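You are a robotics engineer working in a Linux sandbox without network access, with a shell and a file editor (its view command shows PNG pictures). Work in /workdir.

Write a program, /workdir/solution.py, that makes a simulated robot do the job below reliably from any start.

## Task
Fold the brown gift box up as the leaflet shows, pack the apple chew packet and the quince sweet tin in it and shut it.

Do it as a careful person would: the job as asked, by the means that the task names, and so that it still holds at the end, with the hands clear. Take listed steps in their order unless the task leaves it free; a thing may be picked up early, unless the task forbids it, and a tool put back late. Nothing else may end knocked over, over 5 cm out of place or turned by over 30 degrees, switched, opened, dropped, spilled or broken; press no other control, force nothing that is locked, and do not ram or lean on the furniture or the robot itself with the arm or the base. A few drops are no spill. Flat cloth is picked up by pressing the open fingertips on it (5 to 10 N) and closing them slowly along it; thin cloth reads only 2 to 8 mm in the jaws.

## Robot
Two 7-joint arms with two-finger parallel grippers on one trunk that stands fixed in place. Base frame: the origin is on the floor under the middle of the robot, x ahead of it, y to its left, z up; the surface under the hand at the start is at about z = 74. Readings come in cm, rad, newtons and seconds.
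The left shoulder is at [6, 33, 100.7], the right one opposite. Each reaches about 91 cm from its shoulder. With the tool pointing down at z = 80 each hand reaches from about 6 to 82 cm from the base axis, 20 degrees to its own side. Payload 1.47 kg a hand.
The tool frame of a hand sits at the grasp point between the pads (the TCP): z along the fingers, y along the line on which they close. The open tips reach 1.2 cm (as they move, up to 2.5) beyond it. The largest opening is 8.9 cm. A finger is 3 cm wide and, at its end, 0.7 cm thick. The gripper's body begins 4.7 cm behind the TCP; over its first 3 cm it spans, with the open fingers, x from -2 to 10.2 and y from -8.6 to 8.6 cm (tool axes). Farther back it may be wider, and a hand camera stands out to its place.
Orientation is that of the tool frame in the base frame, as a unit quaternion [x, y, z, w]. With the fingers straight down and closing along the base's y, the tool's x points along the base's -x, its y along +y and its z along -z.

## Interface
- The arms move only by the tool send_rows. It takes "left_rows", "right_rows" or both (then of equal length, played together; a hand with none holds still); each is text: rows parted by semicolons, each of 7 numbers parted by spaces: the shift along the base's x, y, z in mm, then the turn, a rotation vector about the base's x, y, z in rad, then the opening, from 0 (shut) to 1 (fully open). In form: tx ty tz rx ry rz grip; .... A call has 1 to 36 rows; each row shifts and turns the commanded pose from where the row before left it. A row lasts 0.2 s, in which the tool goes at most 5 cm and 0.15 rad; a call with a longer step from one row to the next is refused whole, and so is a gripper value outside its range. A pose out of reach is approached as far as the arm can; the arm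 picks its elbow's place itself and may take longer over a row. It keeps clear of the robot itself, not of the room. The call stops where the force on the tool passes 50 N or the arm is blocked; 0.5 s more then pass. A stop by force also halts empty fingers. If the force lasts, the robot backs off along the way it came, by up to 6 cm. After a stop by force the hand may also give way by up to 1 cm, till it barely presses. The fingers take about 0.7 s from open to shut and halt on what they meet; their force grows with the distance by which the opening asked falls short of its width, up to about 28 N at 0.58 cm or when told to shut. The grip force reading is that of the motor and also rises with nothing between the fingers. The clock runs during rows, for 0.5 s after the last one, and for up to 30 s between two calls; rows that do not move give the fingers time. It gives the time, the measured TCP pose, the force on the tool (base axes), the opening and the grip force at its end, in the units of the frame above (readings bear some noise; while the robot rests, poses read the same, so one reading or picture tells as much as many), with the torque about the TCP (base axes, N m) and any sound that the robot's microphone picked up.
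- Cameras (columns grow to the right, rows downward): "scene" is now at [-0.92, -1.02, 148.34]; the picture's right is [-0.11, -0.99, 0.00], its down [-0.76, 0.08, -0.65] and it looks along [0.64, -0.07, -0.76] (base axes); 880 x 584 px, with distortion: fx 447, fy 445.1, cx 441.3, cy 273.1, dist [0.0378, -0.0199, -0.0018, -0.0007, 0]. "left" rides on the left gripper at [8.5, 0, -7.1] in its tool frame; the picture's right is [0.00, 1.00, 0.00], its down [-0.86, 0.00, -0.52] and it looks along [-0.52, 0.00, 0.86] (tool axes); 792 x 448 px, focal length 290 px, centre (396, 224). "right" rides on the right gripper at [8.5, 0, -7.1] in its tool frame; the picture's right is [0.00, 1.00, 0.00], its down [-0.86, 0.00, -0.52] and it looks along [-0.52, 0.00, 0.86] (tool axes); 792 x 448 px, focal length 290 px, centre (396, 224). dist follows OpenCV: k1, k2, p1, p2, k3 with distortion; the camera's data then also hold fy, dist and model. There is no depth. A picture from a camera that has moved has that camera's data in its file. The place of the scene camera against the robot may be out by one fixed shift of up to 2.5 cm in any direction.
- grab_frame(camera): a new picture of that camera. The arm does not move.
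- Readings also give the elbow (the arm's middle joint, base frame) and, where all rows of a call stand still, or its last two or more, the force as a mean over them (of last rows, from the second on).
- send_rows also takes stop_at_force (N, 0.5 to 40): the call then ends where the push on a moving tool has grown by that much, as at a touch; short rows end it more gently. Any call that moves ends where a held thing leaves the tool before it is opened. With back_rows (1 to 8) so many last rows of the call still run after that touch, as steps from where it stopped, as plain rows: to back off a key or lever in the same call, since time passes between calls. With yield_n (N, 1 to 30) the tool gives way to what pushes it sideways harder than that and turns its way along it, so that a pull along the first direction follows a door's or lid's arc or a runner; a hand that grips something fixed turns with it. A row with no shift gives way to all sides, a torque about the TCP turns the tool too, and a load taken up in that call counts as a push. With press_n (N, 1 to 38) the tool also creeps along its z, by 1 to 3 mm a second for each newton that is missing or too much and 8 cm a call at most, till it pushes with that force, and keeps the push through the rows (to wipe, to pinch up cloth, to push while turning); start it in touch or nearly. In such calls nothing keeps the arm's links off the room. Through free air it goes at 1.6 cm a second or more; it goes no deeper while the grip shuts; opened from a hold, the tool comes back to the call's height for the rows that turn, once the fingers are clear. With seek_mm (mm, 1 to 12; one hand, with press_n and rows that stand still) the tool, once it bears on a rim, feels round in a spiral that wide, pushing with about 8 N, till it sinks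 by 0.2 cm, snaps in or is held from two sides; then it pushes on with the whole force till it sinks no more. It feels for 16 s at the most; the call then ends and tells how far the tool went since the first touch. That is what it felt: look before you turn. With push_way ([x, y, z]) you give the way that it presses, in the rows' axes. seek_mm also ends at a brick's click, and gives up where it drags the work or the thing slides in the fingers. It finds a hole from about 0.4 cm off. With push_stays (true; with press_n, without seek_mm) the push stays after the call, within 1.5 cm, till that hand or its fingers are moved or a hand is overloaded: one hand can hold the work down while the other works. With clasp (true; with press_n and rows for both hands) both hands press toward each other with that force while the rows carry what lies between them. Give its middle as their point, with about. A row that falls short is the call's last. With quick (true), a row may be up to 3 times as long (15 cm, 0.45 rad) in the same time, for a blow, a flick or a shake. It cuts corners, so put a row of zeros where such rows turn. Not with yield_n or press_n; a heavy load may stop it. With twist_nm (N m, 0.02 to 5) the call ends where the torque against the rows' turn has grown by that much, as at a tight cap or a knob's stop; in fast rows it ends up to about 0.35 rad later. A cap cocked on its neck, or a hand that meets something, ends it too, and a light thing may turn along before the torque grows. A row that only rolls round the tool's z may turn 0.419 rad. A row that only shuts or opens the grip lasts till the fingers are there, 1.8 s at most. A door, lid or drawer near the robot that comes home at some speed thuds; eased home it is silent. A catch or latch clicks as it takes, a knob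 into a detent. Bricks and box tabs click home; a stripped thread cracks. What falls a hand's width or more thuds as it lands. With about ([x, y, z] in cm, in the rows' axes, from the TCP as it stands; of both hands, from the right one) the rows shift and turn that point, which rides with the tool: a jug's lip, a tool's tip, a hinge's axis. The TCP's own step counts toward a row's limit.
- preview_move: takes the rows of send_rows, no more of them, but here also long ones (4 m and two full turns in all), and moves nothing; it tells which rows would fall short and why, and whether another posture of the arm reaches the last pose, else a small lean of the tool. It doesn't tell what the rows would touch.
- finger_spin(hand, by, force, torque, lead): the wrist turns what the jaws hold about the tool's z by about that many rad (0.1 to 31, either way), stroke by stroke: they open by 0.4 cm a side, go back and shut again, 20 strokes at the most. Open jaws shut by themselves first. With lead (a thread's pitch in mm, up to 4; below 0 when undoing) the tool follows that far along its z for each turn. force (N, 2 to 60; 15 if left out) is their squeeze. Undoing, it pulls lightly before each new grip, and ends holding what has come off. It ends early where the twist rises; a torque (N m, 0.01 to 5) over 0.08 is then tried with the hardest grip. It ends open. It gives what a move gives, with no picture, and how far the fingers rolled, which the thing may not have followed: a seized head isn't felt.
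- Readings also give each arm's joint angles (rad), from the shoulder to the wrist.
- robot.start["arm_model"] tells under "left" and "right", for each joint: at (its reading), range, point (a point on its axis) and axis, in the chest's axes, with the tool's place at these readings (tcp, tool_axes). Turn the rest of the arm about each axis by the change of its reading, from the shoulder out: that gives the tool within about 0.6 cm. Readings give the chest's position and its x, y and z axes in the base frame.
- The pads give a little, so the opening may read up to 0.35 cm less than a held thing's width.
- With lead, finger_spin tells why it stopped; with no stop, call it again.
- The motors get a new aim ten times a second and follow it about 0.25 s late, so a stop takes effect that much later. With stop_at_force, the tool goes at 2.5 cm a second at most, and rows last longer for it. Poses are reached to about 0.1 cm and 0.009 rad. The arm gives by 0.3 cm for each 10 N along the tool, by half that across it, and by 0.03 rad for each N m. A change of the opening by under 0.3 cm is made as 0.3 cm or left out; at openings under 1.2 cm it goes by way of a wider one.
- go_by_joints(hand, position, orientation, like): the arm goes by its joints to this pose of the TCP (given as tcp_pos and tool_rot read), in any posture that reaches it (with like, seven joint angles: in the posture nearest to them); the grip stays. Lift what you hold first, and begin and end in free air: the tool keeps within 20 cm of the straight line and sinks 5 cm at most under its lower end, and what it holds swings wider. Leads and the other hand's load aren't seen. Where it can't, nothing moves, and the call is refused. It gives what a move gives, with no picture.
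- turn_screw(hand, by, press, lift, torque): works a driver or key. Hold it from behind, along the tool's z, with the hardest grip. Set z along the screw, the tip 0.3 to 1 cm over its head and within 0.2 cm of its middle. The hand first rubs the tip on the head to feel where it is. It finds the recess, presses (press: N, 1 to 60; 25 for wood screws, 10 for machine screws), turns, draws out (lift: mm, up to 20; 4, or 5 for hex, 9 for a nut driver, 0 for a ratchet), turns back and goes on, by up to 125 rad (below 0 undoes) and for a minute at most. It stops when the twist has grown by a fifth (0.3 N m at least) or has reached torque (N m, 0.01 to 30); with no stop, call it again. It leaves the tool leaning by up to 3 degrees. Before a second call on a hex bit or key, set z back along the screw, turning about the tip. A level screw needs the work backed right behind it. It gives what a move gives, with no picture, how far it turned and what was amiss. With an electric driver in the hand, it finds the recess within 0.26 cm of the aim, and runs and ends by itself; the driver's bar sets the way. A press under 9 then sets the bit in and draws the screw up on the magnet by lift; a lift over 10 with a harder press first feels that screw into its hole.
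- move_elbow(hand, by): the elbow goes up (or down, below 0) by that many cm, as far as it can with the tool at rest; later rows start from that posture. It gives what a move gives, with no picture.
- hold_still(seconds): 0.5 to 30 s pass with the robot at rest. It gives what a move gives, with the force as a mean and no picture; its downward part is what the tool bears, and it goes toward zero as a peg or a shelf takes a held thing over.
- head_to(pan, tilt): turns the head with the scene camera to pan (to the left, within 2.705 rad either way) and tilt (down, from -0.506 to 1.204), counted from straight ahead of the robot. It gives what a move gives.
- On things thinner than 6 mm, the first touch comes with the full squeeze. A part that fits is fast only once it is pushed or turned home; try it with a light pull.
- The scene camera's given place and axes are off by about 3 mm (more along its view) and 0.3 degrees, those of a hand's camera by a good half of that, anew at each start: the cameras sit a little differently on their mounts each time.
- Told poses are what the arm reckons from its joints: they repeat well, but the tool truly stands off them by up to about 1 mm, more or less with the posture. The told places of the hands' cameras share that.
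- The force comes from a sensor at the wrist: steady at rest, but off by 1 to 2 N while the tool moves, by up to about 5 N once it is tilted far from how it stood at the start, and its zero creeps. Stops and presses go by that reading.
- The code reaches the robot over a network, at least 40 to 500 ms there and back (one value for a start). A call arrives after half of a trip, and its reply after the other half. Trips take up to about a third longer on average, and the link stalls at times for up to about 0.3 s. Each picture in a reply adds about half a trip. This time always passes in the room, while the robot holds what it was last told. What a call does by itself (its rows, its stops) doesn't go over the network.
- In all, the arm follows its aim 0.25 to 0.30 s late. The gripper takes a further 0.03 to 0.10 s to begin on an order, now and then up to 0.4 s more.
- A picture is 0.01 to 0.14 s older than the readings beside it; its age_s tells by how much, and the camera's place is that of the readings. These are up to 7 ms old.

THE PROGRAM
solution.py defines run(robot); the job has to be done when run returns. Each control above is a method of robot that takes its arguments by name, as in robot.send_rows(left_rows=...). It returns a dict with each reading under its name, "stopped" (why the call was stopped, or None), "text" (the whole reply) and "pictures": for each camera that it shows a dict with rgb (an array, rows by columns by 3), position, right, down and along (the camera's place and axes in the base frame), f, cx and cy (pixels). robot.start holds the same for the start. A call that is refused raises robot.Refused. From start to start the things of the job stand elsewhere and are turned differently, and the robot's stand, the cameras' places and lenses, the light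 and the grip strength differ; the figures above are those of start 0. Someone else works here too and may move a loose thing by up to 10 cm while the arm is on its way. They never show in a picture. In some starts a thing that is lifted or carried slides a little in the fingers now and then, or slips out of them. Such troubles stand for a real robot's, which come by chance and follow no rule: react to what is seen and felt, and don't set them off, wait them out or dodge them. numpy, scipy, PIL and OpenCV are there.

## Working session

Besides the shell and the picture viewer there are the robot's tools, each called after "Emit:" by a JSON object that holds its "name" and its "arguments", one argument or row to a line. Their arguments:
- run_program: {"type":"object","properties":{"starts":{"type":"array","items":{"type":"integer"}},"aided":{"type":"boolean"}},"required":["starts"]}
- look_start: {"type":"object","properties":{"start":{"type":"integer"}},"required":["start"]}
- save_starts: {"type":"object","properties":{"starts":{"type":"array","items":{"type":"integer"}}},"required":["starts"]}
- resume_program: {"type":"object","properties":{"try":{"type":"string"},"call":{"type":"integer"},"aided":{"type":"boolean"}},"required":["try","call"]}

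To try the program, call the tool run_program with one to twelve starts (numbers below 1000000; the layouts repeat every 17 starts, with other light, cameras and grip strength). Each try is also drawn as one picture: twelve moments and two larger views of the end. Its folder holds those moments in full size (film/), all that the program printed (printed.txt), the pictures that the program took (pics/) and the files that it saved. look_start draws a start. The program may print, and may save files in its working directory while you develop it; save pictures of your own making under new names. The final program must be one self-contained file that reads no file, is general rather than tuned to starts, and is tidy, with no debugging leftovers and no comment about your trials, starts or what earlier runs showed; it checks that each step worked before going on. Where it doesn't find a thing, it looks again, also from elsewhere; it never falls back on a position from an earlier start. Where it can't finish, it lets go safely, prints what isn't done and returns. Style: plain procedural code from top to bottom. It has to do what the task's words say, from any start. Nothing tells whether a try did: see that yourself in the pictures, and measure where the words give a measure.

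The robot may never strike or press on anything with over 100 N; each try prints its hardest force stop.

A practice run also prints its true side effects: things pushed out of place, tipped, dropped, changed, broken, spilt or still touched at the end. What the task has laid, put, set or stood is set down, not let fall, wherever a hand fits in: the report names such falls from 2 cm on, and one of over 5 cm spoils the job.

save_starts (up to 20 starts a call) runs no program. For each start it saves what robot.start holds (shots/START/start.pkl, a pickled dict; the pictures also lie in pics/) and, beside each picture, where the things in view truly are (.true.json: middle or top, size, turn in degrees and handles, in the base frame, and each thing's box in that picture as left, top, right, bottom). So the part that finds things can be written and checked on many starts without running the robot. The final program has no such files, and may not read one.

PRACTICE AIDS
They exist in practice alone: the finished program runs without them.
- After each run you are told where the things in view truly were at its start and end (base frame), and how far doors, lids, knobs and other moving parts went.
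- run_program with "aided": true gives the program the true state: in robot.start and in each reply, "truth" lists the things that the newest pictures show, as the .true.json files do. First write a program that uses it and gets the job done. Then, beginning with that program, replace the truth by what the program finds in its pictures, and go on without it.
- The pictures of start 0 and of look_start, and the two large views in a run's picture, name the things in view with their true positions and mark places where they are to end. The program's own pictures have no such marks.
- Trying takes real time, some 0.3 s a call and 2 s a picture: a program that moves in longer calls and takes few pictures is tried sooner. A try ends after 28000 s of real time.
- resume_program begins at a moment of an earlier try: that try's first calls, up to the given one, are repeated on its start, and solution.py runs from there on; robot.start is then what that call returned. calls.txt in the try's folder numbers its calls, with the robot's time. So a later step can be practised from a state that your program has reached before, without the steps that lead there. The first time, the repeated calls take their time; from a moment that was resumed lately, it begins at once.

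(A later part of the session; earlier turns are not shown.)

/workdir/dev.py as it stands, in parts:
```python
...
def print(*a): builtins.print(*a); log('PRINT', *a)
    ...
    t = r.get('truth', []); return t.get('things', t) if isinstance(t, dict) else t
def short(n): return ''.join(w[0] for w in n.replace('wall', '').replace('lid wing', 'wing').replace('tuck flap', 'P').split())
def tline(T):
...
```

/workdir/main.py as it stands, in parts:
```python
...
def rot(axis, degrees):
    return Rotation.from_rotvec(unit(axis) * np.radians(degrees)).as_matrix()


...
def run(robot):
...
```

```bash
cd /workdir && sed -n 780,1100p main.py
```

```text
def roll_side_over(hand):
    """The other hand tips the box so that a finger gets under the side wall, which then goes up and over the ears."""
    s, other = SIDE[hand], OTHER[hand]
    level = here(other)
    under = tips_at([-.8, 19.2 * s, 1.1], tool(180, 48, 90 * s))
    travel(hand, shifted(under, 0, 7 * s, 10), shifted(under, 0, 5 * s, .5))
    go(other, turned(level, -11 * s * Y, X, 11 * s), turn=.04)
    go(hand, under, step=2)
    go(other, level, turn=.04)
    go(hand, *[scooping(hand, *key) for key in ((20, 48, 0), (30, 50, 0), (40, 53, 0), (50, 56, 0), (60, 60, 1.5),
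                                                (70, 60, 3), (80, 60, 4.5), (90, 60, 5))], step=1.5)
    way = [rolling(hand, *key) for key in (
        (15, 5, 3.6, 60), (30, 5, 3.6, 60), (45, 4.7, 3.7, 60), (60, 4.4, 3.9), (75, 4.1, 4.1), (90, 3.7, 4.3),
        (105, 3.2, 4.4), (120, 2.6, 4.6), (135, 1.9, 4.8), (150, 1.4, 5), (165, 1.2, 5), (180, 1.2, 5))]
    go(hand, *way[:3], turn=.06, step=1)
    go(hand, *way[3:10], turn=.06)
    S['angles'].update({hand + ' outer': 70, hand + ' top': 60, hand + ' inner': 60})
    go(hand, opened(way[10], 0), opened(way[11], 0), turn=.06)
    pinch_side(hand)
    wait(2)


def press_tabs(hand):
    """The palm presses the wall's top down while the jaws only guide the tabs into their slots."""
    go(hand, opened(shifted(here(hand), v=-.5 * SIDE[hand]), width(hand) + 1.1))
    unload(hand)
    go(hand, astride(hand, 8, here(hand)[2]), turn=.08, step=1)
    go(hand, *[astride(hand, 7.7, .9)] * 2)
    for force in (12, 25, 38):
        if force < 38 or S['clicks'] < 2:
            press(hand, force)
    wait(2)


def fold_side(hand):
    s, other = SIDE[hand], OTHER[hand]
    first = S['angles'].get(other + ' top') != 90
    release(hand)
    if first:
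        hold_front(other)
        bend_front(other, 90)
        carry_home(other)
    else:
        hold_side(other)
    if hand + ' top' in S['angles']:
        hold_side(hand)
    else:
        S['clicks'] = 0
        roll_side_over(hand)
    press_tabs(hand)
    if S['clicks'] < 2:
        grip(hand, 0)
        press(hand, 38)
        wait(3)
        if S['clicks'] < 2 and first:
            # While the back wall leans, its ear stands too high for the wall's top to come down.
            release(other)
            way = [pushing(BACK_CREASE - 5 * s * Y, X, Z, 19, a, side_tool(other, 60)) for a in (72, 81, 90, 99)]
            travel(other, shifted(way[0], 0, -14 * s, 2), shifted(way[0], 0, -6 * s, 1))
            go(other, *way)
            press(hand, 38)
            wait(2)
            go(other, way[0], shifted(way[0], 0, -14 * s, 2))
        require(S['clicks'] >= 2, 'the %s tabs have not clicked home' % hand)
        press_tabs(hand)
    S['angles'].update({hand + ' ' + name: 90 for name in ('outer', 'top', 'inner', 'front ear', 'back ear')},
                       front=90, back=89)
    release(other)
    grip(hand, width(hand) + 1.1)
    unload(hand)
    go(hand, astride(hand, 8.2, 2, .5))
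    pinch_side(hand)


# ---------------------------------------------------------------- wings and tuck flap

def fold_wing(hand):
    s = SIDE[hand]
    if S['holds'].get(hand) != 'side':
        release(hand)
    hold_side(OTHER[hand])
    release(hand)
    locate()
    keys = np.array([(0, 0, 4.2), (15, 1.2, 4.2), (30, 1.9, 4.2), (50, 1.7, 4.1), (70, 1.1, 3.9), (90, .3, 3.8),
                     (110, -.4, 3.8), (130, -1.2, 3.8), (155, -2.1, 3.8)])
    way = []
    for angle in range(-25, 156, 12):
        sway, radius = [np.interp(angle, keys[:, 0], column) for column in keys.T[1:]]
        R = rot(Z, s * np.interp(angle, (90, 155), (0, 25))) @ side_tool(hand, 60)
        way.append(pushing(LID_CREASE + [-sway, 7.71 * s, 4.6], Y * s, -X, radius, angle, R))
    push_flap_in(hand, way)
    locate({hand + ' wing': 97})
    require(S['angles'][hand + ' wing'] > 72, 'the %s wing does not stay in' % hand)


def lid_edge(lid, v):
    """A point on the tuck flap's crease, with the lid at this angle."""
    return LID_CREASE + rot(Y, -lid) @ [0, v, LID_LENGTH]


def flap_jaws(lid, flap, opening):
    T = rot(Y, -lid - flap)
    return tips_at(lid_edge(lid, 2.5) + 2.1 * T[:, 2], T @ side_tool('left', 25), opening)


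def fold_tuck_flap():
    """Pinch the flap and roll it forward, drawing the lid back so that it stays clear of the box's mouth."""
    release('left')
    hold_side('right')
    lid, flap = S['angles'].get('lid', 0), S['angles'].get('flap', 0)
    wide = shifted(flap_jaws(lid, flap, 8.5), 1.4 * cos(lid + flap), 0, .6)
    travel('left', drawn_back(wide, 7))
    go('left', wide, step=2)
    go('left', *[shifted(flap_jaws(lid, flap, opening), opening / 6) for opening in (6, 4, 2, 1.2, 1.2, 0)])
    S['holds']['left'] = 'front'
    require(width('left') > .12, 'the tuck flap is not in the jaws')
    go('left', *[shifted(flap_jaws(*key[:2], 0), key[2]) for key in np.linspace([lid, flap, 0], [-56, 135, .3], 16)])
    wait(5)
    go('left', *[shifted(flap_jaws(*key[:2], 0), key[2]) for key in np.linspace([-56, 135, .3], [-30, 72, .15], 8)])
    release('left')
    release('right')
    locate({'lid': -23, 'flap': 73})
    require(S['angles']['lid'] < -10 and S['angles']['flap'] > 55, 'the tuck flap does not stay folded')


# ---------------------------------------------------------------- packing

def in_box(point):
    u, v, _ = S['R'].T @ (point - S['C'])
    return abs(u) < 4 and abs(v) < 6


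def search_item(name):
    """Look for an item from one place after another, beginning on the side where it was seen last."""
    seen = S['sightings'][name]
    hands = HANDS if seen and seen[0][1] > 0 else HANDS[::-1]
    for x, y, z in ((60, 33, 104), (50, 6, 108), (65, 20, 110), (62, 45, 108), (48, 28, 106)):
        for hand in hands:
            release(OTHER[hand])
            travel(hand, camera_over([x, y * SIDE[hand], z], [x + 3, y * SIDE[hand], TABLE]))
            found = find_item(picture(hand), name, TABLE)
            if found:
                S['sightings'][name] = found
                return found
    raise RuntimeError('the %s is not to be found' % name)


def item_pose(hand, middle, item_heading, opening):
    """Jaws across an item, leaning as they must in the box to keep the hand off the lid."""
    s = SIDE[hand]
    R = rot(Z, (item_heading + 55 * s + 90) % 180 - 90 + 35 * s) @ rot(Y, -10) @ side_tool(hand, 0)
    return middle + Z - R[:, 2] * tip_reach(opening), R, opening


def over_box(hand, u, z, opening):
    return item_pose(hand, in_base([u, 0, z]), heading(S['R'][:, 1]), opening)


def pick_item(hand, name, found):
    across = ITEMS[name]['size'][1]
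    opening = across + 1.3 if in_box(found[0]) else 8.4
    for _ in range(3):
        travel(hand, shifted(item_pose(hand, *found, opening), z=10))
        before, found = found, find_item(picture(hand), name, found[0][2])
        require(found, 'the %s has been moved' % name)
        if np.linalg.norm(found[0] - before[0]) < 1.5:
            break
    pose = item_pose(hand, *found, across)
    go(hand, opened(shifted(pose, z=7), opening))
    require(not go(hand, opened(pose, opening), step=.5, stop_at_force=8), 'something is in the way of the fingers')
    go(hand, *[opened(pose, across + .6)] * 2)
    S['holds'][hand] = 'item'
    grip(hand, across - .15)
    check_held(hand, name)
    go(hand, shifted(here(hand), z=3), step=1.5)
    check_held(hand, name)


def check_held(hand, name):
    if not .08 < width(hand) - here(hand)[2] < 1:
        S['holds'][hand] = 'item' if width(hand) - here(hand)[2] >= 1 else None
        raise RuntimeError('the %s is not in the jaws' % name)


def pack(name):
    floor = CARD + ITEM_HEIGHT * len(S['packed'])
    middle, item_heading = search_item(name)
    hand = 'left' if middle[1] > S['C'][1] else 'right'
    release(OTHER[hand])
    across = ITEMS[name]['size'][1]
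    if not in_box(middle):
        pick_item(hand, name, (middle, item_heading))
        squeeze = here(hand)[2]
        go(hand, shifted(here(hand), z=9), step=2.5)
        travel(hand, shifted(over_box(hand, -1, 12.5, squeeze), v=14 * SIDE[hand]))
        check_held(hand, name)
        locate()
        go(hand, over_box(hand, -1, 10.5, squeeze), over_box(hand, .6, 6.5, squeeze), step=2)
        check_held(hand, name)
        if not go(hand, over_box(hand, .6, floor + .7, squeeze), step=.5, stop_at_force=8):
            go(hand, over_box(hand, .6, floor - .2, squeeze), step=.1, stop_at_force=3)
        grip(hand, across + .7)
        S['holds'][hand] = None
        go(hand, shifted(here(hand), z=5), step=2)
    travel(hand, over_box(hand, -1.4, 11, across + .7))
    found = find_item(picture(hand), name, TABLE + floor)
    release(hand)
    require(found and in_box(found[0]), 'the %s does not lie in the box' % name)
    S['packed'].append(name)


# ---------------------------------------------------------------- shutting

def behind_lid(lid, inset, opening, lean, pitch=0):
    """The rear fingertip on the lid's outer face, inset from its edge; the other one stands ahead of it."""
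    point = lid_edge(lid, -1) + rot(Y, -lid) @ [MID, 0, -inset]
    point[0] = max(point[0], lid_edge(lid, -1)[0] + MID)
    T = rot(Y, -pitch)
    return tips_at(point + T @ [-opening / 2, 0, 1.5 * sin(lean)], T @ side_tool('right', lean), opening)


def tucking(lid, inset, flap, gap, down):
    """One fingertip on the lid, inset from its edge; the other so far down the tuck flap and a gap off it."""
    rear = lid_edge(lid, -1) + rot(Y, -lid) @ [MID, 0, -inset]
    front = lid_edge(lid, -1) + rot(Y, -lid - flap) @ [MID + gap, 0, down]
    T = rot(Y, -heading((rear - front)[::2]))
    return tips_at((rear + front) / 2 + T @ [0, 0, 1.5 * sin(20)], T @ side_tool('right', 20),
                   np.linalg.norm(rear - front))


def hold_rim():
    """The left jaws nudge the box, take the top corner of its wall between them and press it down."""
    pose = tips_at([0, 8.63 - .725 * cos(65), 6.75 - .725 * sin(65)], tool(180, 65, 90), 1.45)
    approach('left', shifted(pose, 0, 7, 3))
    go('left', shifted(pose, v=2))
    go('left', pose, shifted(pose, z=-.3), step=.5)
    S['C'] = in_base(-.35 * Y)
    press('left', 30)


def shut_lid():
    """Swing the lid down, squeezing the tuck flap in behind the front wall on the way, and press it home."""
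    hold_rim()
    way = [behind_lid(lid, 2.2, 8.4, lean) for lid, lean in ((-33, 35), (-22, 35), (-11, 33), (0, 30), (10, 27), (20, 24))]
    travel('right', drawn_back(way[0], 8))
    go('right', *way, step=2)
    go('right', *[tucking(*key) for key in (
        (30, 2.6, 78, 1.2, 6), (38, 3.2, 78, 1, 5), (44, 3.8, 80, .3, 3.8), (47, 4, 95, 0, 3.3), (50, 4, 108, 0, 3.2),
        (53, 4, 117, 0, 3.2), (58, 4, 118, 0, 3.2), (62, 4, 116, 0, 3.2), (66, 4, 113, 0, 3.1))], step=1.5)
    way = [behind_lid(*key, 15, 15) for key in ((68, 3.8, 5.5), (72, 3.4, 6), (77, 3, 6), (82, 2.6, 6), (87, 2.4, 6))]
    require(not go('right', *way, step=.5, stop_at_force=15), 'the lid has caught on the rim')
    press('right', 4)
    press('right', 10)
    wait(5)
    release('right')
    release('left')
    S['angles'].update({'flap': 89, 'left wing': 95, 'right wing': 95})
    travel('right', camera_over(in_base([-2, -24, 20]), in_base([0, 0, 5]), -Y))
    locate({'lid': 91}, 'right')
    release('right')
    require(S['angles']['lid'] > 83, 'the lid does not stay shut')


# ---------------------------------------------------------------- the job

STEPS = (
    ('finding the box', survey),
    ('raising the front wall', raise_front),
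    ('raising the back wall', raise_back),
    ('creasing the front wall', crease_front),
    ('creasing the back wall', crease_back),
    ('folding the right ears', fold_ears, 'right'),
    ('folding the left ears', fold_ears, 'left'),
    ('folding the right side wall', fold_side, 'right'),
    ('folding the left side wall', fold_side, 'left'),
    ('folding the right wing', fold_wing, 'right'),
    ('folding the left wing', fold_wing, 'left'),
    ('folding the tuck flap', fold_tuck_flap),
    ('packing the apple chew packet', pack, 'apple chew packet'),
    ('packing the quince sweet tin', pack, 'quince sweet tin'),
    ('shutting the lid', shut_lid))


def clear_hands():
    for hand in sorted(HANDS, key=lambda h: S['holds'].get(h) is not None):
        for _ in range(2):
            try:
                release(hand)
            except (RuntimeError, S['robot'].Refused) as trouble:
                print('While letting go: %s.' % trouble)


def attempt(what, step, *arguments):
    """Do one step; after a trouble let go, look anew and begin the step again. Tells whether it is done."""
    for _ in range(5):
        try:
            if step is not survey and not S['holds']:
                bring_home()
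            step(*arguments)
            return True
        except (RuntimeError, S['robot'].Refused) as trouble:
            print('While %s: %s.' % (what, trouble))
            clear_hands()
    return False


def run(robot):
    S.clear()
    S.update(robot=robot, reply=robot.start, clicks=0, holds={}, pressing=set(), angles={}, packed=[], R=np.eye(3))
    S['aim'] = {hand: (None, None, FULLY_OPEN) for hand in HANDS}
    for hand in HANDS:
        take_reading_as_aim(hand)
    for i, step in enumerate(STEPS):
        if not attempt(*step):
            print('Not done: %s.' % ', '.join(left[0] for left in STEPS[i:]))
            return
    print('The box is folded, packed and shut.')
```

```bash
cd /workdir && python -m pyflakes main.py 2>&1 | head; wc -l rep.py; grep -n "def \|^class \|__main__" rep.py; tail -25 rep.py; ls; nproc
```

```text
python3.13: No module named pyflakes
221 rep.py
6:def mir(p): return [(u, -v) for u, v in p]
7:def sym(p): return p + mir(p)[::-1]
23:def hull3(pts): return np.array(pts, float)
24:def prism(yz, hx): return [(x, y, z) for y, z in yz for x in (-hx, hx)]
25:def disc(y, z, r): return [(y + r * np.cos(a), z + r * np.sin(a)) for a in np.arange(8) * np.pi / 4]
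26:def boxp(x0, x1, y0, y1, z0, z1): return [(x, y, z) for x in (x0, x1) for y in (y0, y1) for z in (z0, z1)]
27:def ring(rx, ry, z): return [(rx * np.sign(np.cos(a)) * abs(np.cos(a)) ** .6, ry * np.sign(np.sin(a)) * abs(np.sin(a)) ** .6, z) for a in (np.arange(12) + .5) * np.pi / 6]
28:def cyl(r, z0, z1): return [(r * np.cos(a), r * np.sin(a), z) for a in np.arange(10) * np.pi / 5 for z in (z0, z1)]
29:class Sim:
32:    def __init__(s, n=8, box=None, edge=None, mu=0.6, mut=0.4, soft=1.0, frac=.592, init=None, earsoft=.006):
36:        def G(name, pts, col, extra=''):
39:        def panel(name, pp):
85:    def pose(s, h): return s.d.xpos[s.hb[h]] * 100, s.d.xmat[s.hb[h]].reshape(3, 3).copy()
86:    def width(s, h): return 2 * (0.9 + 5.5 * np.sin(0.7008 - s.d.joint(h + '1a').qpos[0]))
87:    def tick(s):
107:    def watch(s):
112:    def out(s, stopped=None):
128:    def links(s, h):
130:    def arms(s, hs):
143:    def send_rows(s, left_rows=None, right_rows=None, stop_at_force=None, press_n=None, push_way=None, push_stays=False, **k):
169:    def hold_still(s, seconds):
172:    def go_by_joints(s, hand, position, orientation, like=None):
178:    def head_to(s, **k): return s.out()
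179:    def move_elbow(s, **k): return s.out()
180:    def grab_frame(s, camera):
182:    def contacts(s):
189:    def draw(s, eye, at, f=900, W=400, H=330):
209:    def snap(s, tag='', views=((-70, -25, 45),), zc=8, f=900):
213:    def sheet(s, path='tmp/rep.png', cols=4):
218:if __name__ == '__main__':
            Hh = ConvexHull(V); c = (V - eye) @ C.T
            if c[:, 2].min() < 5: continue
            uv = c[:, :2] / c[:, 2:] * f + [W / 2, H / 2]
            for t, e in zip(Hh.simplices, Hh.equations):
                if e[:3] @ eye + e[3] <= 1e-6: continue
                a = np.clip(np.floor(uv[t].min(0)).astype(int), 0, [W, H]); b = np.clip(np.ceil(uv[t].max(0)).astype(int) + 1, 0, [W, H])
                if (b <= a).any(): continue
                k = np.zeros((b - a)[::-1], np.uint8); cv2.fillConvexPoly(k, ((uv[t] - a) * 16).astype(np.int32), 1, 8, 4); sl = np.s_[a[1]:b[1], a[0]:b[0]]
                nc = C @ e[:3]; iz = -(nc[0] * (xx[sl] - W / 2) / f + nc[1] * (yy[sl] - H / 2) / f + nc[2]) / (e[:3] @ eye + e[3]); iz = np.minimum(iz, 1 / c[t, 2].min())
                k = (k > 0) & (iz > zb[sl]); zb[sl][k] = iz[k]; ids[sl][k] = i; im[sl][k] = np.array(col) * (.7 + .3 * e[:3] @ [-.5, .33, .8])
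        im[1:, 1:][(ids[1:, 1:] != ids[:-1, 1:]) | (ids[1:, 1:] != ids[1:, :-1])] //= 2
        return im
    def snap(s, tag='', views=((-70, -25, 45),), zc=8, f=900):
        c = s.d.body('base').xpos * 100 + [2, 0, zc]
        for v in views:
            im = s.draw(c + v, c, f); cv2.putText(im, tag, (4, 14), 0, .5, (200, 0, 0), 1); s.shots.append(im)
    def sheet(s, path='tmp/rep.png', cols=4):
        if not s.shots: return
        a = s.shots + [s.shots[0] * 0] * (-len(s.shots) % cols)
        cv2.imwrite(path, np.vstack([np.hstack(a[i:i + cols]) for i in range(0, len(a), cols)])[:, :, ::-1])
BOX = {'front wall': (88, 128), 'back wall': (88, 144), **{h + n: v for h in ('left ', 'right ') for n, v in (('front ear', (89.5, 143)), ('back ear', (89.5, 143)), ('outer wall', (90, 90)), ('wall top', (90, 95)), ('inner wall', (90, 105)))}}
if __name__ == '__main__':
    sim = Sim(int(sys.argv[1]), **eval('dict(%s)' % (sys.argv[2] if len(sys.argv) > 2 else ''))); t = time.time()
    try: runpy.run_path('solution.py')['run'](sim)
    finally: sim.sheet(); print('sim %.0f s in %.0f s' % (sim.d.time, time.time() - t))
dat.py
dev.py
dry.py
e1.py
e2.py
e3.py
e4.py
e5.py
f1.py
f1_old.py
lib0.py
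lib1.py
main.py
p1.py
p2.py
pics
rep.py
runs
shots
solution.py
start0
t1.py
t2.py
tmp
tools.py
vis.py
vt.py
vt2.py
vt3.py
vt4.py
x1.py
x2.py
2
```

```bash
cd /workdir && sed -n 112,181p rep.py; cat dat.py; ls shots/0 shots/0/pics
```

```text
    def out(s, stopped=None):
        s.n += 1; d = s.d; r = {'stopped': stopped, 'text': '', 'clock': d.time, 'pictures': {}, 'head pan, tilt': [0, .87]}
        s.hits = {k: 1 for k in s.hits if (k[1] not in ('j7', 'reach') or s.verbose) and 'wall top' not in k[1]}
        if s.hits: print('  [rep] call', s.n, 'HITS', ' '.join(a + '>' + b for a, b in s.hits)); s.hits = {}
        for h in HANDS:
            p, R = s.pose(h)
            r.update({h + '_tcp_pos': p.round(2).tolist(), h + '_tool_rot': Rot.from_matrix(R).as_quat().tolist(), h + '_force': s.F[h].round(1).tolist(), h + '_mean force': s.F[h].round(2).tolist(), h + '_moment': s.Mo[h].round(2).tolist(), h + '_width': round(s.width(h), 2), h + '_grip_force': abs(d.actuator(h).force[0]) * 9.6, h + '_joint angles': s.q[h].tolist(), h + '_elbow': [0, 0, 100]})
        for h in HANDS:
            a, b = [np.degrees(d.joint(h + n).qpos[0]) for n in (' wall top', ' inner wall')]
            if a > 80 and a + b > 176 and h not in s.clicked: s.clicked.add(h); r['heard'] = 'click, click'; s.m.joint(h + ' wall top').range[0] = np.radians(84); s.m.joint(h + ' inner wall').range[0] = np.radians(86)
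        tr = []
        for b, n, off in (('base', 'brown gift box', -90), ('packet', 'apple chew packet', 0), ('tin', 'quince sweet tin', 0)):
            R = d.body(b).xmat.reshape(3, 3); tr.append({'name': n, 'centre': (d.body(b).xpos * 100).round(2).tolist(), 'yaw': round(np.degrees(np.arctan2(R[1, 0], R[0, 0])) + off, 1), 'tilt': round(np.degrees(np.arccos(min(1, R[2, 2]))))})
        for n, a in zip(s.names, d.qpos[s.qa]): tr.append({'name': 'brown gift box ' + n, 'now': round(np.degrees(a), 1)})
        r['truth'] = tr
        return r
    def links(s, h):
        p, R, P, A = fk(h, s.q[h]); return [(P[0], P[3], 6), (P[3], P[4], 5.5), (P[4], P[6] - R[:, 2] * 9.7, 5), (P[6] - R[:, 2] * 9.7, P[6], 4.2), (P[6], p - R[:, 2] * 8, 3.5)]
    def arms(s, hs):
        for h in hs:
            q, e = ik(h, *s.cmd[h], s.q[h], rest=[(-1 if h == 'left' else 1) * np.arctan2(s.cmd[h][0][1] + (-33 if h == 'left' else 33), s.cmd[h][0][0] - 6) + .3, 0, -.3, 1.7, 0, 1.2, 0], n=17); P = fk(h, q)[2]; st = np.linalg.norm(P[4] - P[0])
            if e > 3e-3 or st > 63.8: s.hits[(h, 'reach')] = 1
            if abs(q[6]) > 2.97 or abs(q[6] - s.q[h][6]) > 3: s.hits[(h, 'j7')] = 1
            s.q[h] = q
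        t = np.linspace(0, 1, 7)[:, None]; L = [[(a + t * (b - a), r) for a, b, r in s.links(h)] for h in HANDS]
        for i, (A, ra) in enumerate(L[0]):
            for j, (Bq, rb) in enumerate(L[1]):
                if np.linalg.norm(A[:, None] - Bq[None], axis=2).min() < ra + rb + 1: s.hits[('left link%d' % i, 'right link%d' % j)] = 1
        for h, l in zip(HANDS, L):
            for i, (A, r) in enumerate(l[:4]):
                if ((A[:, 2] - r < 75) & (A[:, 0] + r > s.edge)).any(): s.hits[(h + ' link%d' % i, 'table')] = 1
    def send_rows(s, left_rows=None, right_rows=None, stop_at_force=None, press_n=None, push_way=None, push_stays=False, **k):
        rows = {h: np.array([r.split() for r in t.split(';')], float) for h, t in (('left', left_rows), ('right', right_rows)) if t}
        for h, a in rows.items():
            assert len(a) <= 36 and np.linalg.norm(a[:, :3], axis=1).max() <= 50.01 and np.linalg.norm(a[:, 3:6], axis=1).max() <= .1501
            s.stay.pop(h, None)
            if press_n: s.stay[h] = (press_n, np.array(push_way, float) / np.linalg.norm(push_way) if push_way else s.cmd[h][1][:, 2])
        F0 = {h: s.F[h].copy() for h in rows}; stopped = None
        for i in range(len(a)):
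            n = 20 if not stop_at_force else int(max(20, max(np.linalg.norm(rows[h][i, :3]) for h in rows) * 4))
            for j in range(n):
                for h in rows:
                    r = rows[h][i]; s.g[h] = r[6]; p, R = s.cmd[h]; s.cmd[h] = (p + r[:3] / 10 / n, Rot.from_rotvec(r[3:6] / n).as_matrix() @ R)
                    if np.linalg.norm(s.F[h]) > 50: stopped = 'force'
                    if stop_at_force and r[:3].any() and -(s.F[h] - F0[h]) @ r[:3] / np.linalg.norm(r[:3]) > stop_at_force: stopped = 'stopped in row %d: touch' % (i + 1)
                if stopped: break
                s.tick()
                if j % 5 == 0: s.watch()
            s.arms(rows)
            if stopped:
                for h in rows: s.cmd[h] = s.pose(h)
                break
        for j in range(50): s.tick()
        s.watch()
        if press_n and not push_stays:
            for h in rows: s.stay.pop(h)
        return s.out(stopped)
    def hold_still(s, seconds):
        for j in range(int(min(seconds, 6) * 100)): s.tick()
        return s.out()
    def go_by_joints(s, hand, position, orientation, like=None):
        h = hand; s.stay.pop(h, None); s.cmd[h] = s.aim[h] = (np.array(position, float), Rot.from_quat(orientation).as_matrix())
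        a = s.m.joint(h).qposadr[0]; s.d.qpos[a:a + 7] = np.r_[np.array(position) / 100, np.array(orientation)[[3, 0, 1, 2]]]; mujoco.mj_forward(s.m, s.d)
        s.q[h], e = ik(h, *s.cmd[h], like)
        if e > 1e-3: s.hits[(h, 'jump reach')] = 1
        return s.hold_still(.2)
    def head_to(s, **k): return s.out()
    def move_elbow(s, **k): return s.out()
    def grab_frame(s, camera):
        r = s.out(); r['pictures'] = {camera: s.st['pictures'][camera]}; return r
import pickle, cv2, numpy as np, glob
def load(run, k):
    d = pickle.load(open(f'/workdir/runs/{run}/d{k:02d}.pkl', 'rb'))
    for p in d['pics'].values(): p['rgb'] = cv2.imdecode(p['rgb'], 1)
    return d
def save(name, im): cv2.imwrite(f'/workdir/tmp/{name}.png', np.ascontiguousarray(im[..., ::-1]))
shots/0:
pics
start.pkl

shots/0/pics:
000_left.json
000_left.png
000_left.true.json
000_right.json
000_right.png
000_right.true.json
000_scene.json
000_scene.png
000_scene.true.json
```

```bash
cd /workdir && cat > rep2.py <<'EOF'
# replica dry run of main.py with the vision replaced by the replica's truth
import sys, time, importlib, numpy as np, rep, traceback
M = importlib.import_module(sys.argv[3] if len(sys.argv) > 3 else 'main')
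sim = rep.Sim(int(sys.argv[1]), **eval('dict(%s)' % (sys.argv[2] if len(sys.argv) > 2 else '')))
def T(): return {a['name']: a for a in sim.out()['truth']}
NAME = lambda n: 'brown gift box ' + {'front': 'front wall', 'back': 'back wall', 'flap': 'tuck flap'}.get(n, n.replace('wing', 'lid wing'))
def fit_box(pic, C, R, *a):
    t = T()['brown gift box']; return np.array([*t['centre'][:2], 74.]), M.rot(M.Z, t['yaw'] + 90), 100
def fit_crease(pic, C, R, name):
    t = T(); k = NAME(name)
    if k not in t: k = [n for n in t if n.endswith(name) or name in n][0]
    return t[k]['now']
def find_item(pic, name, level):
    t = T()[name]; return np.array([*t['centre'][:2], level]), t['yaw']
M.fit_box, M.fit_crease, M.find_item, M.table_edge = fit_box, fit_crease, find_item, lambda p: sim.edge
_at = M.attempt
def attempt(what, *a):
    ok = _at(what, *a); t = T()
    print('DONE' if ok else 'FAIL', what, '%.0fs' % sim.d.time, t['brown gift box']['centre'], ' '.join('%s=%.0f' % (''.join(w[0] for w in n[15:].split()), x['now']) for n, x in t.items() if abs(x.get('now', 0)) > 3), flush=True)
    return True
M.attempt = attempt
t = time.time()
try: M.run(sim)
finally: print('sim %.0f s in %.0f s' % (sim.d.time, time.time() - t))
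EOF
timeout 560 python rep2.py 8 2>&1 | cut -c1-200 | tail -70
```

```text
DONE finding the box 15s [55.8, -1.7, 74.14] 
DONE raising the front wall 53s [54.05, 0.06, 74.14] fw=36
DONE raising the back wall 85s [53.93, 0.08, 74.15] fw=36 bw=47 rlw=5
DONE creasing the front wall 110s [54.04, -0.0, 74.15] fw=76 bw=46 rlw=5
  [rep] call 125 HITS right-1:link>right lid wing
DONE creasing the back wall 131s [53.69, 0.05, 74.14] fw=73 bw=88 rlw=5
DONE folding the right ears 162s [53.68, 0.1, 74.14] fw=74 bw=79 rfe=83 rbe=86 rlw=5
DONE folding the left ears 200s [53.65, -0.02, 74.15] fw=73 bw=81 lfe=83 lbe=86 rfe=80 rbe=82 rlw=5
DONE folding the right side wall 253s [54.04, 0.09, 74.15] fw=84 bw=84 lfe=80 lbe=81 rfe=89 rbe=89 rlw=5 row=89 rwt=89 riw=91
  [rep] call 231 HITS left-1:bracket>left inner wall
DONE folding the left side wall 292s [54.19, -0.09, 74.16] fw=84 bw=84 lfe=89 lbe=89 low=89 lwt=89 liw=92 rfe=89 rbe=89 rlw=5 row=89 rwt=86 riw=94
DONE folding the right wing 306s [54.19, -0.08, 74.17] fw=83 bw=83 lfe=89 lbe=89 low=89 lwt=84 liw=96 rfe=89 rbe=89 rlw=89 row=89 rwt=86 riw=93
  [rep] call 282 HITS right:body>right lid wing
DONE folding the left wing 335s [54.2, 0.01, 74.21] fw=83 bw=83 lfe=89 lbe=89 llw=89 low=89 lwt=85 liw=94 rfe=89 rbe=89 rlw=85 row=89 rwt=84 riw=96
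DONE folding the tuck flap 364s [53.94, -0.04, 74.14] fw=83 bw=87 l=-22 tf=75 lfe=89 lbe=89 llw=84 low=89 lwt=86 liw=93 rfe=89 rbe=89 rlw=84 row=89 rwt=85 riw=94
DONE packing the apple chew packet 396s [53.94, -0.04, 74.14] fw=84 bw=85 l=-22 tf=77 lfe=89 lbe=89 llw=84 low=89 lwt=86 liw=93 rfe=89 rbe=89 rlw=84 row=89 rwt=86 riw=93
DONE packing the quince sweet tin 426s [53.94, -0.04, 74.14] fw=84 bw=84 l=-22 tf=77 lfe=89 lbe=89 llw=84 low=89 lwt=86 liw=93 rfe=89 rbe=89 rlw=84 row=89 rwt=87 riw=93
  [rep] call 386 HITS right:body>tuck flap
While shutting the lid: the lid does not stay shut.
While shutting the lid: the lid does not stay shut.
While shutting the lid: the lid does not stay shut.
While shutting the lid: the lid does not stay shut.
While shutting the lid: the lid does not stay shut.
FAIL shutting the lid 666s [53.93, -2.22, 74.14] fw=83 bw=91 l=72 tf=98 lfe=89 lbe=89 llw=88 low=89 lwt=88 liw=91 rfe=89 rbe=89 rlw=88 row=89 rwt=87 riw=93
The box is folded, packed and shut.
sim 666 s in 279 s
```

```bash
cd /workdir && cat main.py dev.py > solution.py
```

```text
(no output)
```

Emit:
{"name": "run_program", "arguments": {
  "starts": [101,105,108,112],
  "aided": true
}}

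```text
start 101: the program crashed; ended at 46 s after 13 calls; force stops 0; side effects: none; picture: runs/028_start101/film.png
truly, at the start (base frame, cm): brown gift box middle [55.2, -6.9, 74.1], turned -90.0 degrees; apple chew packet middle [65.4, -36.3, 74.9], turned -179.0 degrees; brown gift box inside top [55.6, -6.9, 74.3], turned -90.0 degrees; quince sweet tin middle [67.7, 38.2, 74.9], turned 6.0 degrees; brown gift box right inner wall middle [55.1, -25.5, 74.1], turned to 0.0 degrees (shut 90.0, open 0.0); brown gift box right wall top middle [55.1, -22.2, 74.1], turned to 0.0 degrees (shut 90.0, open 0.0); brown gift box right outer wall middle [55.1, -18.8, 74.1], turned to -0.0 degrees (shut 90.0, open 0.0); brown gift box right front ear middle [46.8, -17.7, 74.1], turned to -0.0 degrees (shut 90.0, open 0.0); brown gift box right back ear middle [63.5, -17.8, 74.1], turned to 0.0 degrees (shut 90.0, open 0.0); brown gift box right lid wing middle [71.9, -16.8, 74.1], turned to 0.0 degrees (shut 90.0, open 0.0); brown gift box front wall middle [46.7, -6.9, 74.1], turned to 0.0 degrees (shut 90.0, open 0.0); brown gift box left front ear middle [46.9, 4.0, 74.1], turned to -0.0 degrees (shut 90.0, open 0.0); brown gift box back wall middle [63.6, -6.9, 74.1], turned to -0.0 degrees (shut 90.0, open 0.0); brown gift box left inner wall middle [55.2, 11.7, 74.1], turned to 0.0 degrees (shut 90.0, open 0.0); brown gift box left wall top middle [55.2, 8.4, 74.1], turned to 0.0 degrees (shut 90.0, open 0.0); brown gift box left outer wall middle [55.2, 5.0, 74.1], turned to -0.0 degrees (shut 90.0, open 0.0)
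truly, at the end (base frame, cm): brown gift box middle [55.2, -6.9, 74.1], turned -90.0 degrees; apple chew packet middle [65.4, -36.3, 74.9], turned -179.0 degrees; brown gift box inside top [55.6, -6.9, 74.3], turned -90.0 degrees; quince sweet tin middle [67.7, 38.2, 74.9], turned 6.0 degrees; brown gift box front wall middle [46.7, -6.9, 74.1], turned to 0.0 degrees (shut 90.0, open 0.0); brown gift box back wall middle [63.6, -6.9, 74.1], turned to -0.0 degrees (shut 90.0, open 0.0); brown gift box left outer wall middle [55.2, 5.0, 74.1], turned to -0.0 degrees (shut 90.0, open 0.0); brown gift box right outer wall middle [55.1, -18.8, 74.1], turned to -0.0 degrees (shut 90.0, open 0.0); brown gift box left front ear middle [46.9, 4.0, 74.1], turned to -0.0 degrees (shut 90.0, open 0.0); brown gift box right front ear middle [46.8, -17.7, 74.1], turned to -0.0 degrees (shut 90.0, open 0.0); brown gift box left back ear middle [63.5, 4.0, 74.1], turned to 0.0 degrees (shut 90.0, open 0.0); brown gift box right back ear middle [63.5, -17.8, 74.1], turned to 0.0 degrees (shut 90.0, open 0.0); brown gift box left wall top middle [55.2, 8.4, 74.1], turned to 0.0 degrees (shut 90.0, open 0.0); brown gift box right wall top middle [55.1, -22.2, 74.1], turned to 0.0 degrees (shut 90.0, open 0.0); brown gift box lid middle [71.9, -6.9, 74.1], turned to -0.0 degrees (shut 90.0, open 0.0); brown gift box left inner wall middle [55.2, 11.7, 74.1], turned to 0.0 degrees (shut 90.0, open 0.0)
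truly, parts that move: brown gift box right inner wall turns from 90 (shut) to 0 (open) degrees: 0 at the start, 0 to 0 on the way, 0 at the end; brown gift box right wall top turns from 90 (shut) to 0 (open) degrees: 0 at the start, 0 to 0 on the way, 0 at the end; brown gift box right outer wall turns from 90 (shut) to 0 (open) degrees: -0 at the start, -0 to -0 on the way, -0 at the end; brown gift box right front ear turns from 90 (shut) to 0 (open) degrees: -0 at the start, -0 to -0 on the way, -0 at the end; brown gift box right back ear turns from 90 (shut) to 0 (open) degrees: 0 at the start, 0 to 0 on the way, 0 at the end; brown gift box right lid wing turns from 90 (shut) to 0 (open) degrees: 0 at the start, 0 to 0 on the way, 0 at the end; brown gift box front wall turns from 90 (shut) to 0 (open) degrees: 0 at the start, 0 to 0 on the way, 0 at the end; brown gift box left front ear turns from 90 (shut) to 0 (open) degrees: -0 at the start, -0 to -0 on the way, -0 at the end
Traceback (most recent call last):
  File "solution.py", line 1093, in run
    if not attempt(*step):
           ~~~~~~~^^^^^^^
  File "solution.py", line 1144, in attempt
    log('STEP', what, 'call', D['calls'], '%.0fs' % S['reply']['clock'])
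                                                    ~~~~~~~~~~^^^^^^^^^
KeyError: 'clock'

start 105: the program crashed; ended at 42 s after 13 calls; force stops 0; side effects: none; picture: runs/028_start105/film.png
truly, at the start (base frame, cm): brown gift box middle [58.5, 4.5, 74.1], turned -94.0 degrees; apple chew packet middle [74.2, -37.3, 74.9], turned -94.0 degrees; brown gift box inside top [58.9, 4.4, 74.3], turned -94.0 degrees; quince sweet tin middle [68.0, 39.0, 74.9], turned -49.0 degrees; brown gift box left front ear middle [51.0, 15.9, 74.1], turned to -0.0 degrees (shut 90.0, open 0.0); brown gift box left wall top middle [59.6, 19.7, 74.1], turned to 0.0 degrees (shut 90.0, open 0.0); brown gift box front wall middle [50.1, 5.1, 74.1], turned to 0.0 degrees (shut 90.0, open 0.0); brown gift box left inner wall middle [59.8, 23.0, 74.1], turned to 0.0 degrees (shut 90.0, open 0.0); brown gift box left outer wall middle [59.4, 16.3, 74.1], turned to -0.0 degrees (shut 90.0, open 0.0); brown gift box left back ear middle [67.6, 14.7, 74.1], turned to 0.0 degrees (shut 90.0, open 0.0); brown gift box right front ear middle [49.5, -5.8, 74.1], turned to -0.0 degrees (shut 90.0, open 0.0)
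truly, at the end (base frame, cm): brown gift box middle [58.5, 4.5, 74.1], turned -94.0 degrees; apple chew packet middle [74.2, -37.3, 74.9], turned -94.0 degrees; brown gift box inside top [58.9, 4.4, 74.3], turned -94.0 degrees; quince sweet tin middle [68.0, 39.0, 74.9], turned -49.0 degrees; brown gift box front wall middle [50.1, 5.1, 74.1], turned to 0.0 degrees (shut 90.0, open 0.0); brown gift box right front ear middle [49.5, -5.8, 74.1], turned to -0.0 degrees (shut 90.0, open 0.0); brown gift box right outer wall middle [57.7, -7.4, 74.1], turned to -0.0 degrees (shut 90.0, open 0.0); brown gift box back wall middle [67.0, 3.9, 74.1], turned to -0.0 degrees (shut 90.0, open 0.0); brown gift box left front ear middle [51.0, 15.9, 74.1], turned to -0.0 degrees (shut 90.0, open 0.0); brown gift box right wall top middle [57.5, -10.8, 74.1], turned to 0.0 degrees (shut 90.0, open 0.0); brown gift box left outer wall middle [59.4, 16.3, 74.1], turned to -0.0 degrees (shut 90.0, open 0.0); brown gift box right back ear middle [66.1, -7.0, 74.1], turned to 0.0 degrees (shut 90.0, open 0.0); brown gift box left inner wall middle [59.8, 23.0, 74.1], turned to 0.0 degrees (shut 90.0, open 0.0); brown gift box left wall top middle [59.6, 19.7, 74.1], turned to 0.0 degrees (shut 90.0, open 0.0); brown gift box right inner wall middle [57.2, -14.1, 74.1], turned to 0.0 degrees (shut 90.0, open 0.0); brown gift box left back ear middle [67.6, 14.7, 74.1], turned to 0.0 degrees (shut 90.0, open 0.0)
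truly, parts that move: brown gift box left front ear turns from 90 (shut) to 0 (open) degrees: -0 at the start, -0 to -0 on the way, -0 at the end; brown gift box left wall top turns from 90 (shut) to 0 (open) degrees: 0 at the start, 0 to 0 on the way, 0 at the end; brown gift box front wall turns from 90 (shut) to 0 (open) degrees: 0 at the start, 0 to 0 on the way, 0 at the end; brown gift box left inner wall turns from 90 (shut) to 0 (open) degrees: 0 at the start, 0 to 0 on the way, 0 at the end; brown gift box left outer wall turns from 90 (shut) to 0 (open) degrees: -0 at the start, -0 to -0 on the way, -0 at the end; brown gift box left back ear turns from 90 (shut) to 0 (open) degrees: 0 at the start, 0 to 0 on the way, 0 at the end; brown gift box right front ear turns from 90 (shut) to 0 (open) degrees: -0 at the start, -0 to -0 on the way, -0 at the end; brown gift box back wall turns from 90 (shut) to 0 (open) degrees: -0 at the start, -0 to -0 on the way, -0 at the end
Traceback (most recent call last):
  File "solution.py", line 1093, in run
    if not attempt(*step):
           ~~~~~~~^^^^^^^
  File "solution.py", line 1144, in attempt
    log('STEP', what, 'call', D['calls'], '%.0fs' % S['reply']['clock'])
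                                                    ~~~~~~~~~~^^^^^^^^^
KeyError: 'clock'

start 108: the program crashed; ended at 43 s after 13 calls; force stops 0; side effects: none; picture: runs/028_start108/film.png
truly, at the start (base frame, cm): brown gift box middle [53.7, 8.3, 74.1], turned -78.0 degrees; apple chew packet middle [64.2, -31.6, 74.9], turned -135.0 degrees; brown gift box inside top [54.1, 8.4, 74.3], turned -78.0 degrees; quince sweet tin middle [64.9, 38.0, 74.9], turned 23.0 degrees; brown gift box right front ear middle [47.8, -4.1, 74.1], turned to -0.0 degrees (shut 90.0, open 0.0); brown gift box right inner wall middle [57.5, -9.9, 74.1], turned to 0.0 degrees (shut 90.0, open 0.0); brown gift box right wall top middle [56.8, -6.7, 74.1], turned to 0.0 degrees (shut 90.0, open 0.0); brown gift box right outer wall middle [56.1, -3.4, 74.1], turned to -0.0 degrees (shut 90.0, open 0.0); brown gift box front wall middle [45.4, 6.5, 74.1], turned to 0.0 degrees (shut 90.0, open 0.0); brown gift box right back ear middle [64.1, -0.6, 74.1], turned to 0.0 degrees (shut 90.0, open 0.0); brown gift box back wall middle [62.0, 10.0, 74.1], turned to -0.0 degrees (shut 90.0, open 0.0); brown gift box left front ear middle [43.3, 17.2, 74.1], turned to -0.0 degrees (shut 90.0, open 0.0); brown gift box right lid wing middle [72.2, 2.0, 74.1], turned to 0.0 degrees (shut 90.0, open 0.0)
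truly, at the end (base frame, cm): brown gift box middle [53.7, 8.3, 74.1], turned -78.0 degrees; apple chew packet middle [64.2, -31.6, 74.9], turned -135.0 degrees; brown gift box inside top [54.1, 8.4, 74.3], turned -78.0 degrees; quince sweet tin middle [64.9, 38.0, 74.9], turned 23.0 degrees; brown gift box right outer wall middle [56.1, -3.4, 74.1], turned to -0.0 degrees (shut 90.0, open 0.0); brown gift box left inner wall middle [49.8, 26.5, 74.1], turned to 0.0 degrees (shut 90.0, open 0.0); brown gift box front wall middle [45.4, 6.5, 74.1], turned to 0.0 degrees (shut 90.0, open 0.0); brown gift box right front ear middle [47.8, -4.1, 74.1], turned to -0.0 degrees (shut 90.0, open 0.0); brown gift box left wall top middle [50.5, 23.2, 74.1], turned to 0.0 degrees (shut 90.0, open 0.0); brown gift box right wall top middle [56.8, -6.7, 74.1], turned to 0.0 degrees (shut 90.0, open 0.0); brown gift box back wall middle [62.0, 10.0, 74.1], turned to -0.0 degrees (shut 90.0, open 0.0); brown gift box right back ear middle [64.1, -0.6, 74.1], turned to 0.0 degrees (shut 90.0, open 0.0); brown gift box left outer wall middle [51.2, 19.9, 74.1], turned to -0.0 degrees (shut 90.0, open 0.0); brown gift box right inner wall middle [57.5, -9.9, 74.1], turned to 0.0 degrees (shut 90.0, open 0.0); brown gift box left front ear middle [43.3, 17.2, 74.1], turned to -0.0 degrees (shut 90.0, open 0.0); brown gift box left back ear middle [59.6, 20.6, 74.1], turned to 0.0 degrees (shut 90.0, open 0.0)
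truly, parts that move: brown gift box right front ear turns from 90 (shut) to 0 (open) degrees: -0 at the start, -0 to -0 on the way, -0 at the end; brown gift box right inner wall turns from 90 (shut) to 0 (open) degrees: 0 at the start, 0 to 0 on the way, 0 at the end; brown gift box right wall top turns from 90 (shut) to 0 (open) degrees: 0 at the start, 0 to 0 on the way, 0 at the end; brown gift box right outer wall turns from 90 (shut) to 0 (open) degrees: -0 at the start, -0 to -0 on the way, -0 at the end; brown gift box front wall turns from 90 (shut) to 0 (open) degrees: 0 at the start, 0 to 0 on the way, 0 at the end; brown gift box right back ear turns from 90 (shut) to 0 (open) degrees: 0 at the start, 0 to 0 on the way, 0 at the end; brown gift box back wall turns from 90 (shut) to 0 (open) degrees: -0 at the start, -0 to -0 on the way, -0 at the end; brown gift box left front ear turns from 90 (shut) to 0 (open) degrees: -0 at the start, -0 to -0 on the way, -0 at the end
Traceback (most recent call last):
  File "solution.py", line 1093, in run
    if not attempt(*step):
           ~~~~~~~^^^^^^^
  File "solution.py", line 1144, in attempt
    log('STEP', what, 'call', D['calls'], '%.0fs' % S['reply']['clock'])
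                                                    ~~~~~~~~~~^^^^^^^^^
KeyError: 'clock'

start 112: the program crashed; ended at 48 s after 13 calls; force stops 0; side effects: none; picture: runs/028_start112/film.png
truly, at the start (base frame, cm): brown gift box middle [54.3, -1.8, 74.1], turned -85.0 degrees; apple chew packet middle [65.4, -37.4, 74.9], turned -80.0 degrees; brown gift box inside top [54.7, -1.7, 74.3], turned -85.0 degrees; quince sweet tin middle [62.9, 34.0, 74.9], turned 84.0 degrees; brown gift box left front ear middle [45.1, 8.4, 74.1], turned to -0.0 degrees (shut 90.0, open 0.0); brown gift box left wall top middle [53.1, 13.5, 74.1], turned to 0.0 degrees (shut 90.0, open 0.0); brown gift box left inner wall middle [52.8, 16.8, 74.1], turned to 0.0 degrees (shut 90.0, open 0.0); brown gift box left outer wall middle [53.3, 10.1, 74.1], turned to -0.0 degrees (shut 90.0, open 0.0); brown gift box front wall middle [45.9, -2.4, 74.1], turned to 0.0 degrees (shut 90.0, open 0.0); brown gift box left back ear middle [61.7, 9.7, 74.1], turned to 0.0 degrees (shut 90.0, open 0.0); brown gift box back wall middle [62.7, -1.1, 74.1], turned to -0.0 degrees (shut 90.0, open 0.0); brown gift box left lid wing middle [70.2, 9.5, 74.1], turned to 0.0 degrees (shut 90.0, open 0.0); brown gift box right front ear middle [46.9, -13.3, 74.1], turned to -0.0 degrees (shut 90.0, open 0.0); brown gift box right outer wall middle [55.2, -13.6, 74.1], turned to -0.0 degrees (shut 90.0, open 0.0); brown gift box lid middle [71.0, -0.4, 74.1], turned to -0.0 degrees (shut 90.0, open 0.0)
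truly, at the end (base frame, cm): brown gift box middle [54.3, -1.8, 74.1], turned -85.0 degrees; apple chew packet middle [65.4, -37.4, 74.9], turned -80.0 degrees; brown gift box inside top [54.7, -1.7, 74.3], turned -85.0 degrees; quince sweet tin middle [62.9, 34.0, 74.9], turned 84.0 degrees; brown gift box front wall middle [45.9, -2.4, 74.1], turned to 0.0 degrees (shut 90.0, open 0.0); brown gift box back wall middle [62.7, -1.1, 74.1], turned to -0.0 degrees (shut 90.0, open 0.0); brown gift box right outer wall middle [55.2, -13.6, 74.1], turned to -0.0 degrees (shut 90.0, open 0.0); brown gift box left outer wall middle [53.3, 10.1, 74.1], turned to -0.0 degrees (shut 90.0, open 0.0); brown gift box right front ear middle [46.9, -13.3, 74.1], turned to -0.0 degrees (shut 90.0, open 0.0); brown gift box right back ear middle [63.4, -12.0, 74.1], turned to 0.0 degrees (shut 90.0, open 0.0); brown gift box left front ear middle [45.1, 8.4, 74.1], turned to -0.0 degrees (shut 90.0, open 0.0); brown gift box left back ear middle [61.7, 9.7, 74.1], turned to 0.0 degrees (shut 90.0, open 0.0); brown gift box right wall top middle [55.5, -17.0, 74.1], turned to 0.0 degrees (shut 90.0, open 0.0); brown gift box left inner wall middle [52.8, 16.8, 74.1], turned to 0.0 degrees (shut 90.0, open 0.0); brown gift box left wall top middle [53.1, 13.5, 74.1], turned to 0.0 degrees (shut 90.0, open 0.0); brown gift box lid middle [71.0, -0.4, 74.1], turned to -0.0 degrees (shut 90.0, open 0.0)
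truly, parts that move: brown gift box left front ear turns from 90 (shut) to 0 (open) degrees: -0 at the start, -0 to -0 on the way, -0 at the end; brown gift box left wall top turns from 90 (shut) to 0 (open) degrees: 0 at the start, 0 to 0 on the way, 0 at the end; brown gift box left inner wall turns from 90 (shut) to 0 (open) degrees: 0 at the start, 0 to 0 on the way, 0 at the end; brown gift box left outer wall turns from 90 (shut) to 0 (open) degrees: -0 at the start, -0 to -0 on the way, -0 at the end; brown gift box front wall turns from 90 (shut) to 0 (open) degrees: 0 at the start, 0 to 0 on the way, 0 at the end; brown gift box left back ear turns from 90 (shut) to 0 (open) degrees: 0 at the start, 0 to 0 on the way, 0 at the end; brown gift box back wall turns from 90 (shut) to 0 (open) degrees: -0 at the start, -0 to -0 on the way, -0 at the end; brown gift box left lid wing turns from 90 (shut) to 0 (open) degrees: 0 at the start, 0 to 0 on the way, 0 at the end
Traceback (most recent call last):
  File "solution.py", line 1093, in run
    if not attempt(*step):
           ~~~~~~~^^^^^^^
  File "solution.py", line 1144, in attempt
    log('STEP', what, 'call', D['calls'], '%.0fs' % S['reply']['clock'])
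                                                    ~~~~~~~~~~^^^^^^^^^
KeyError: 'clock'
```

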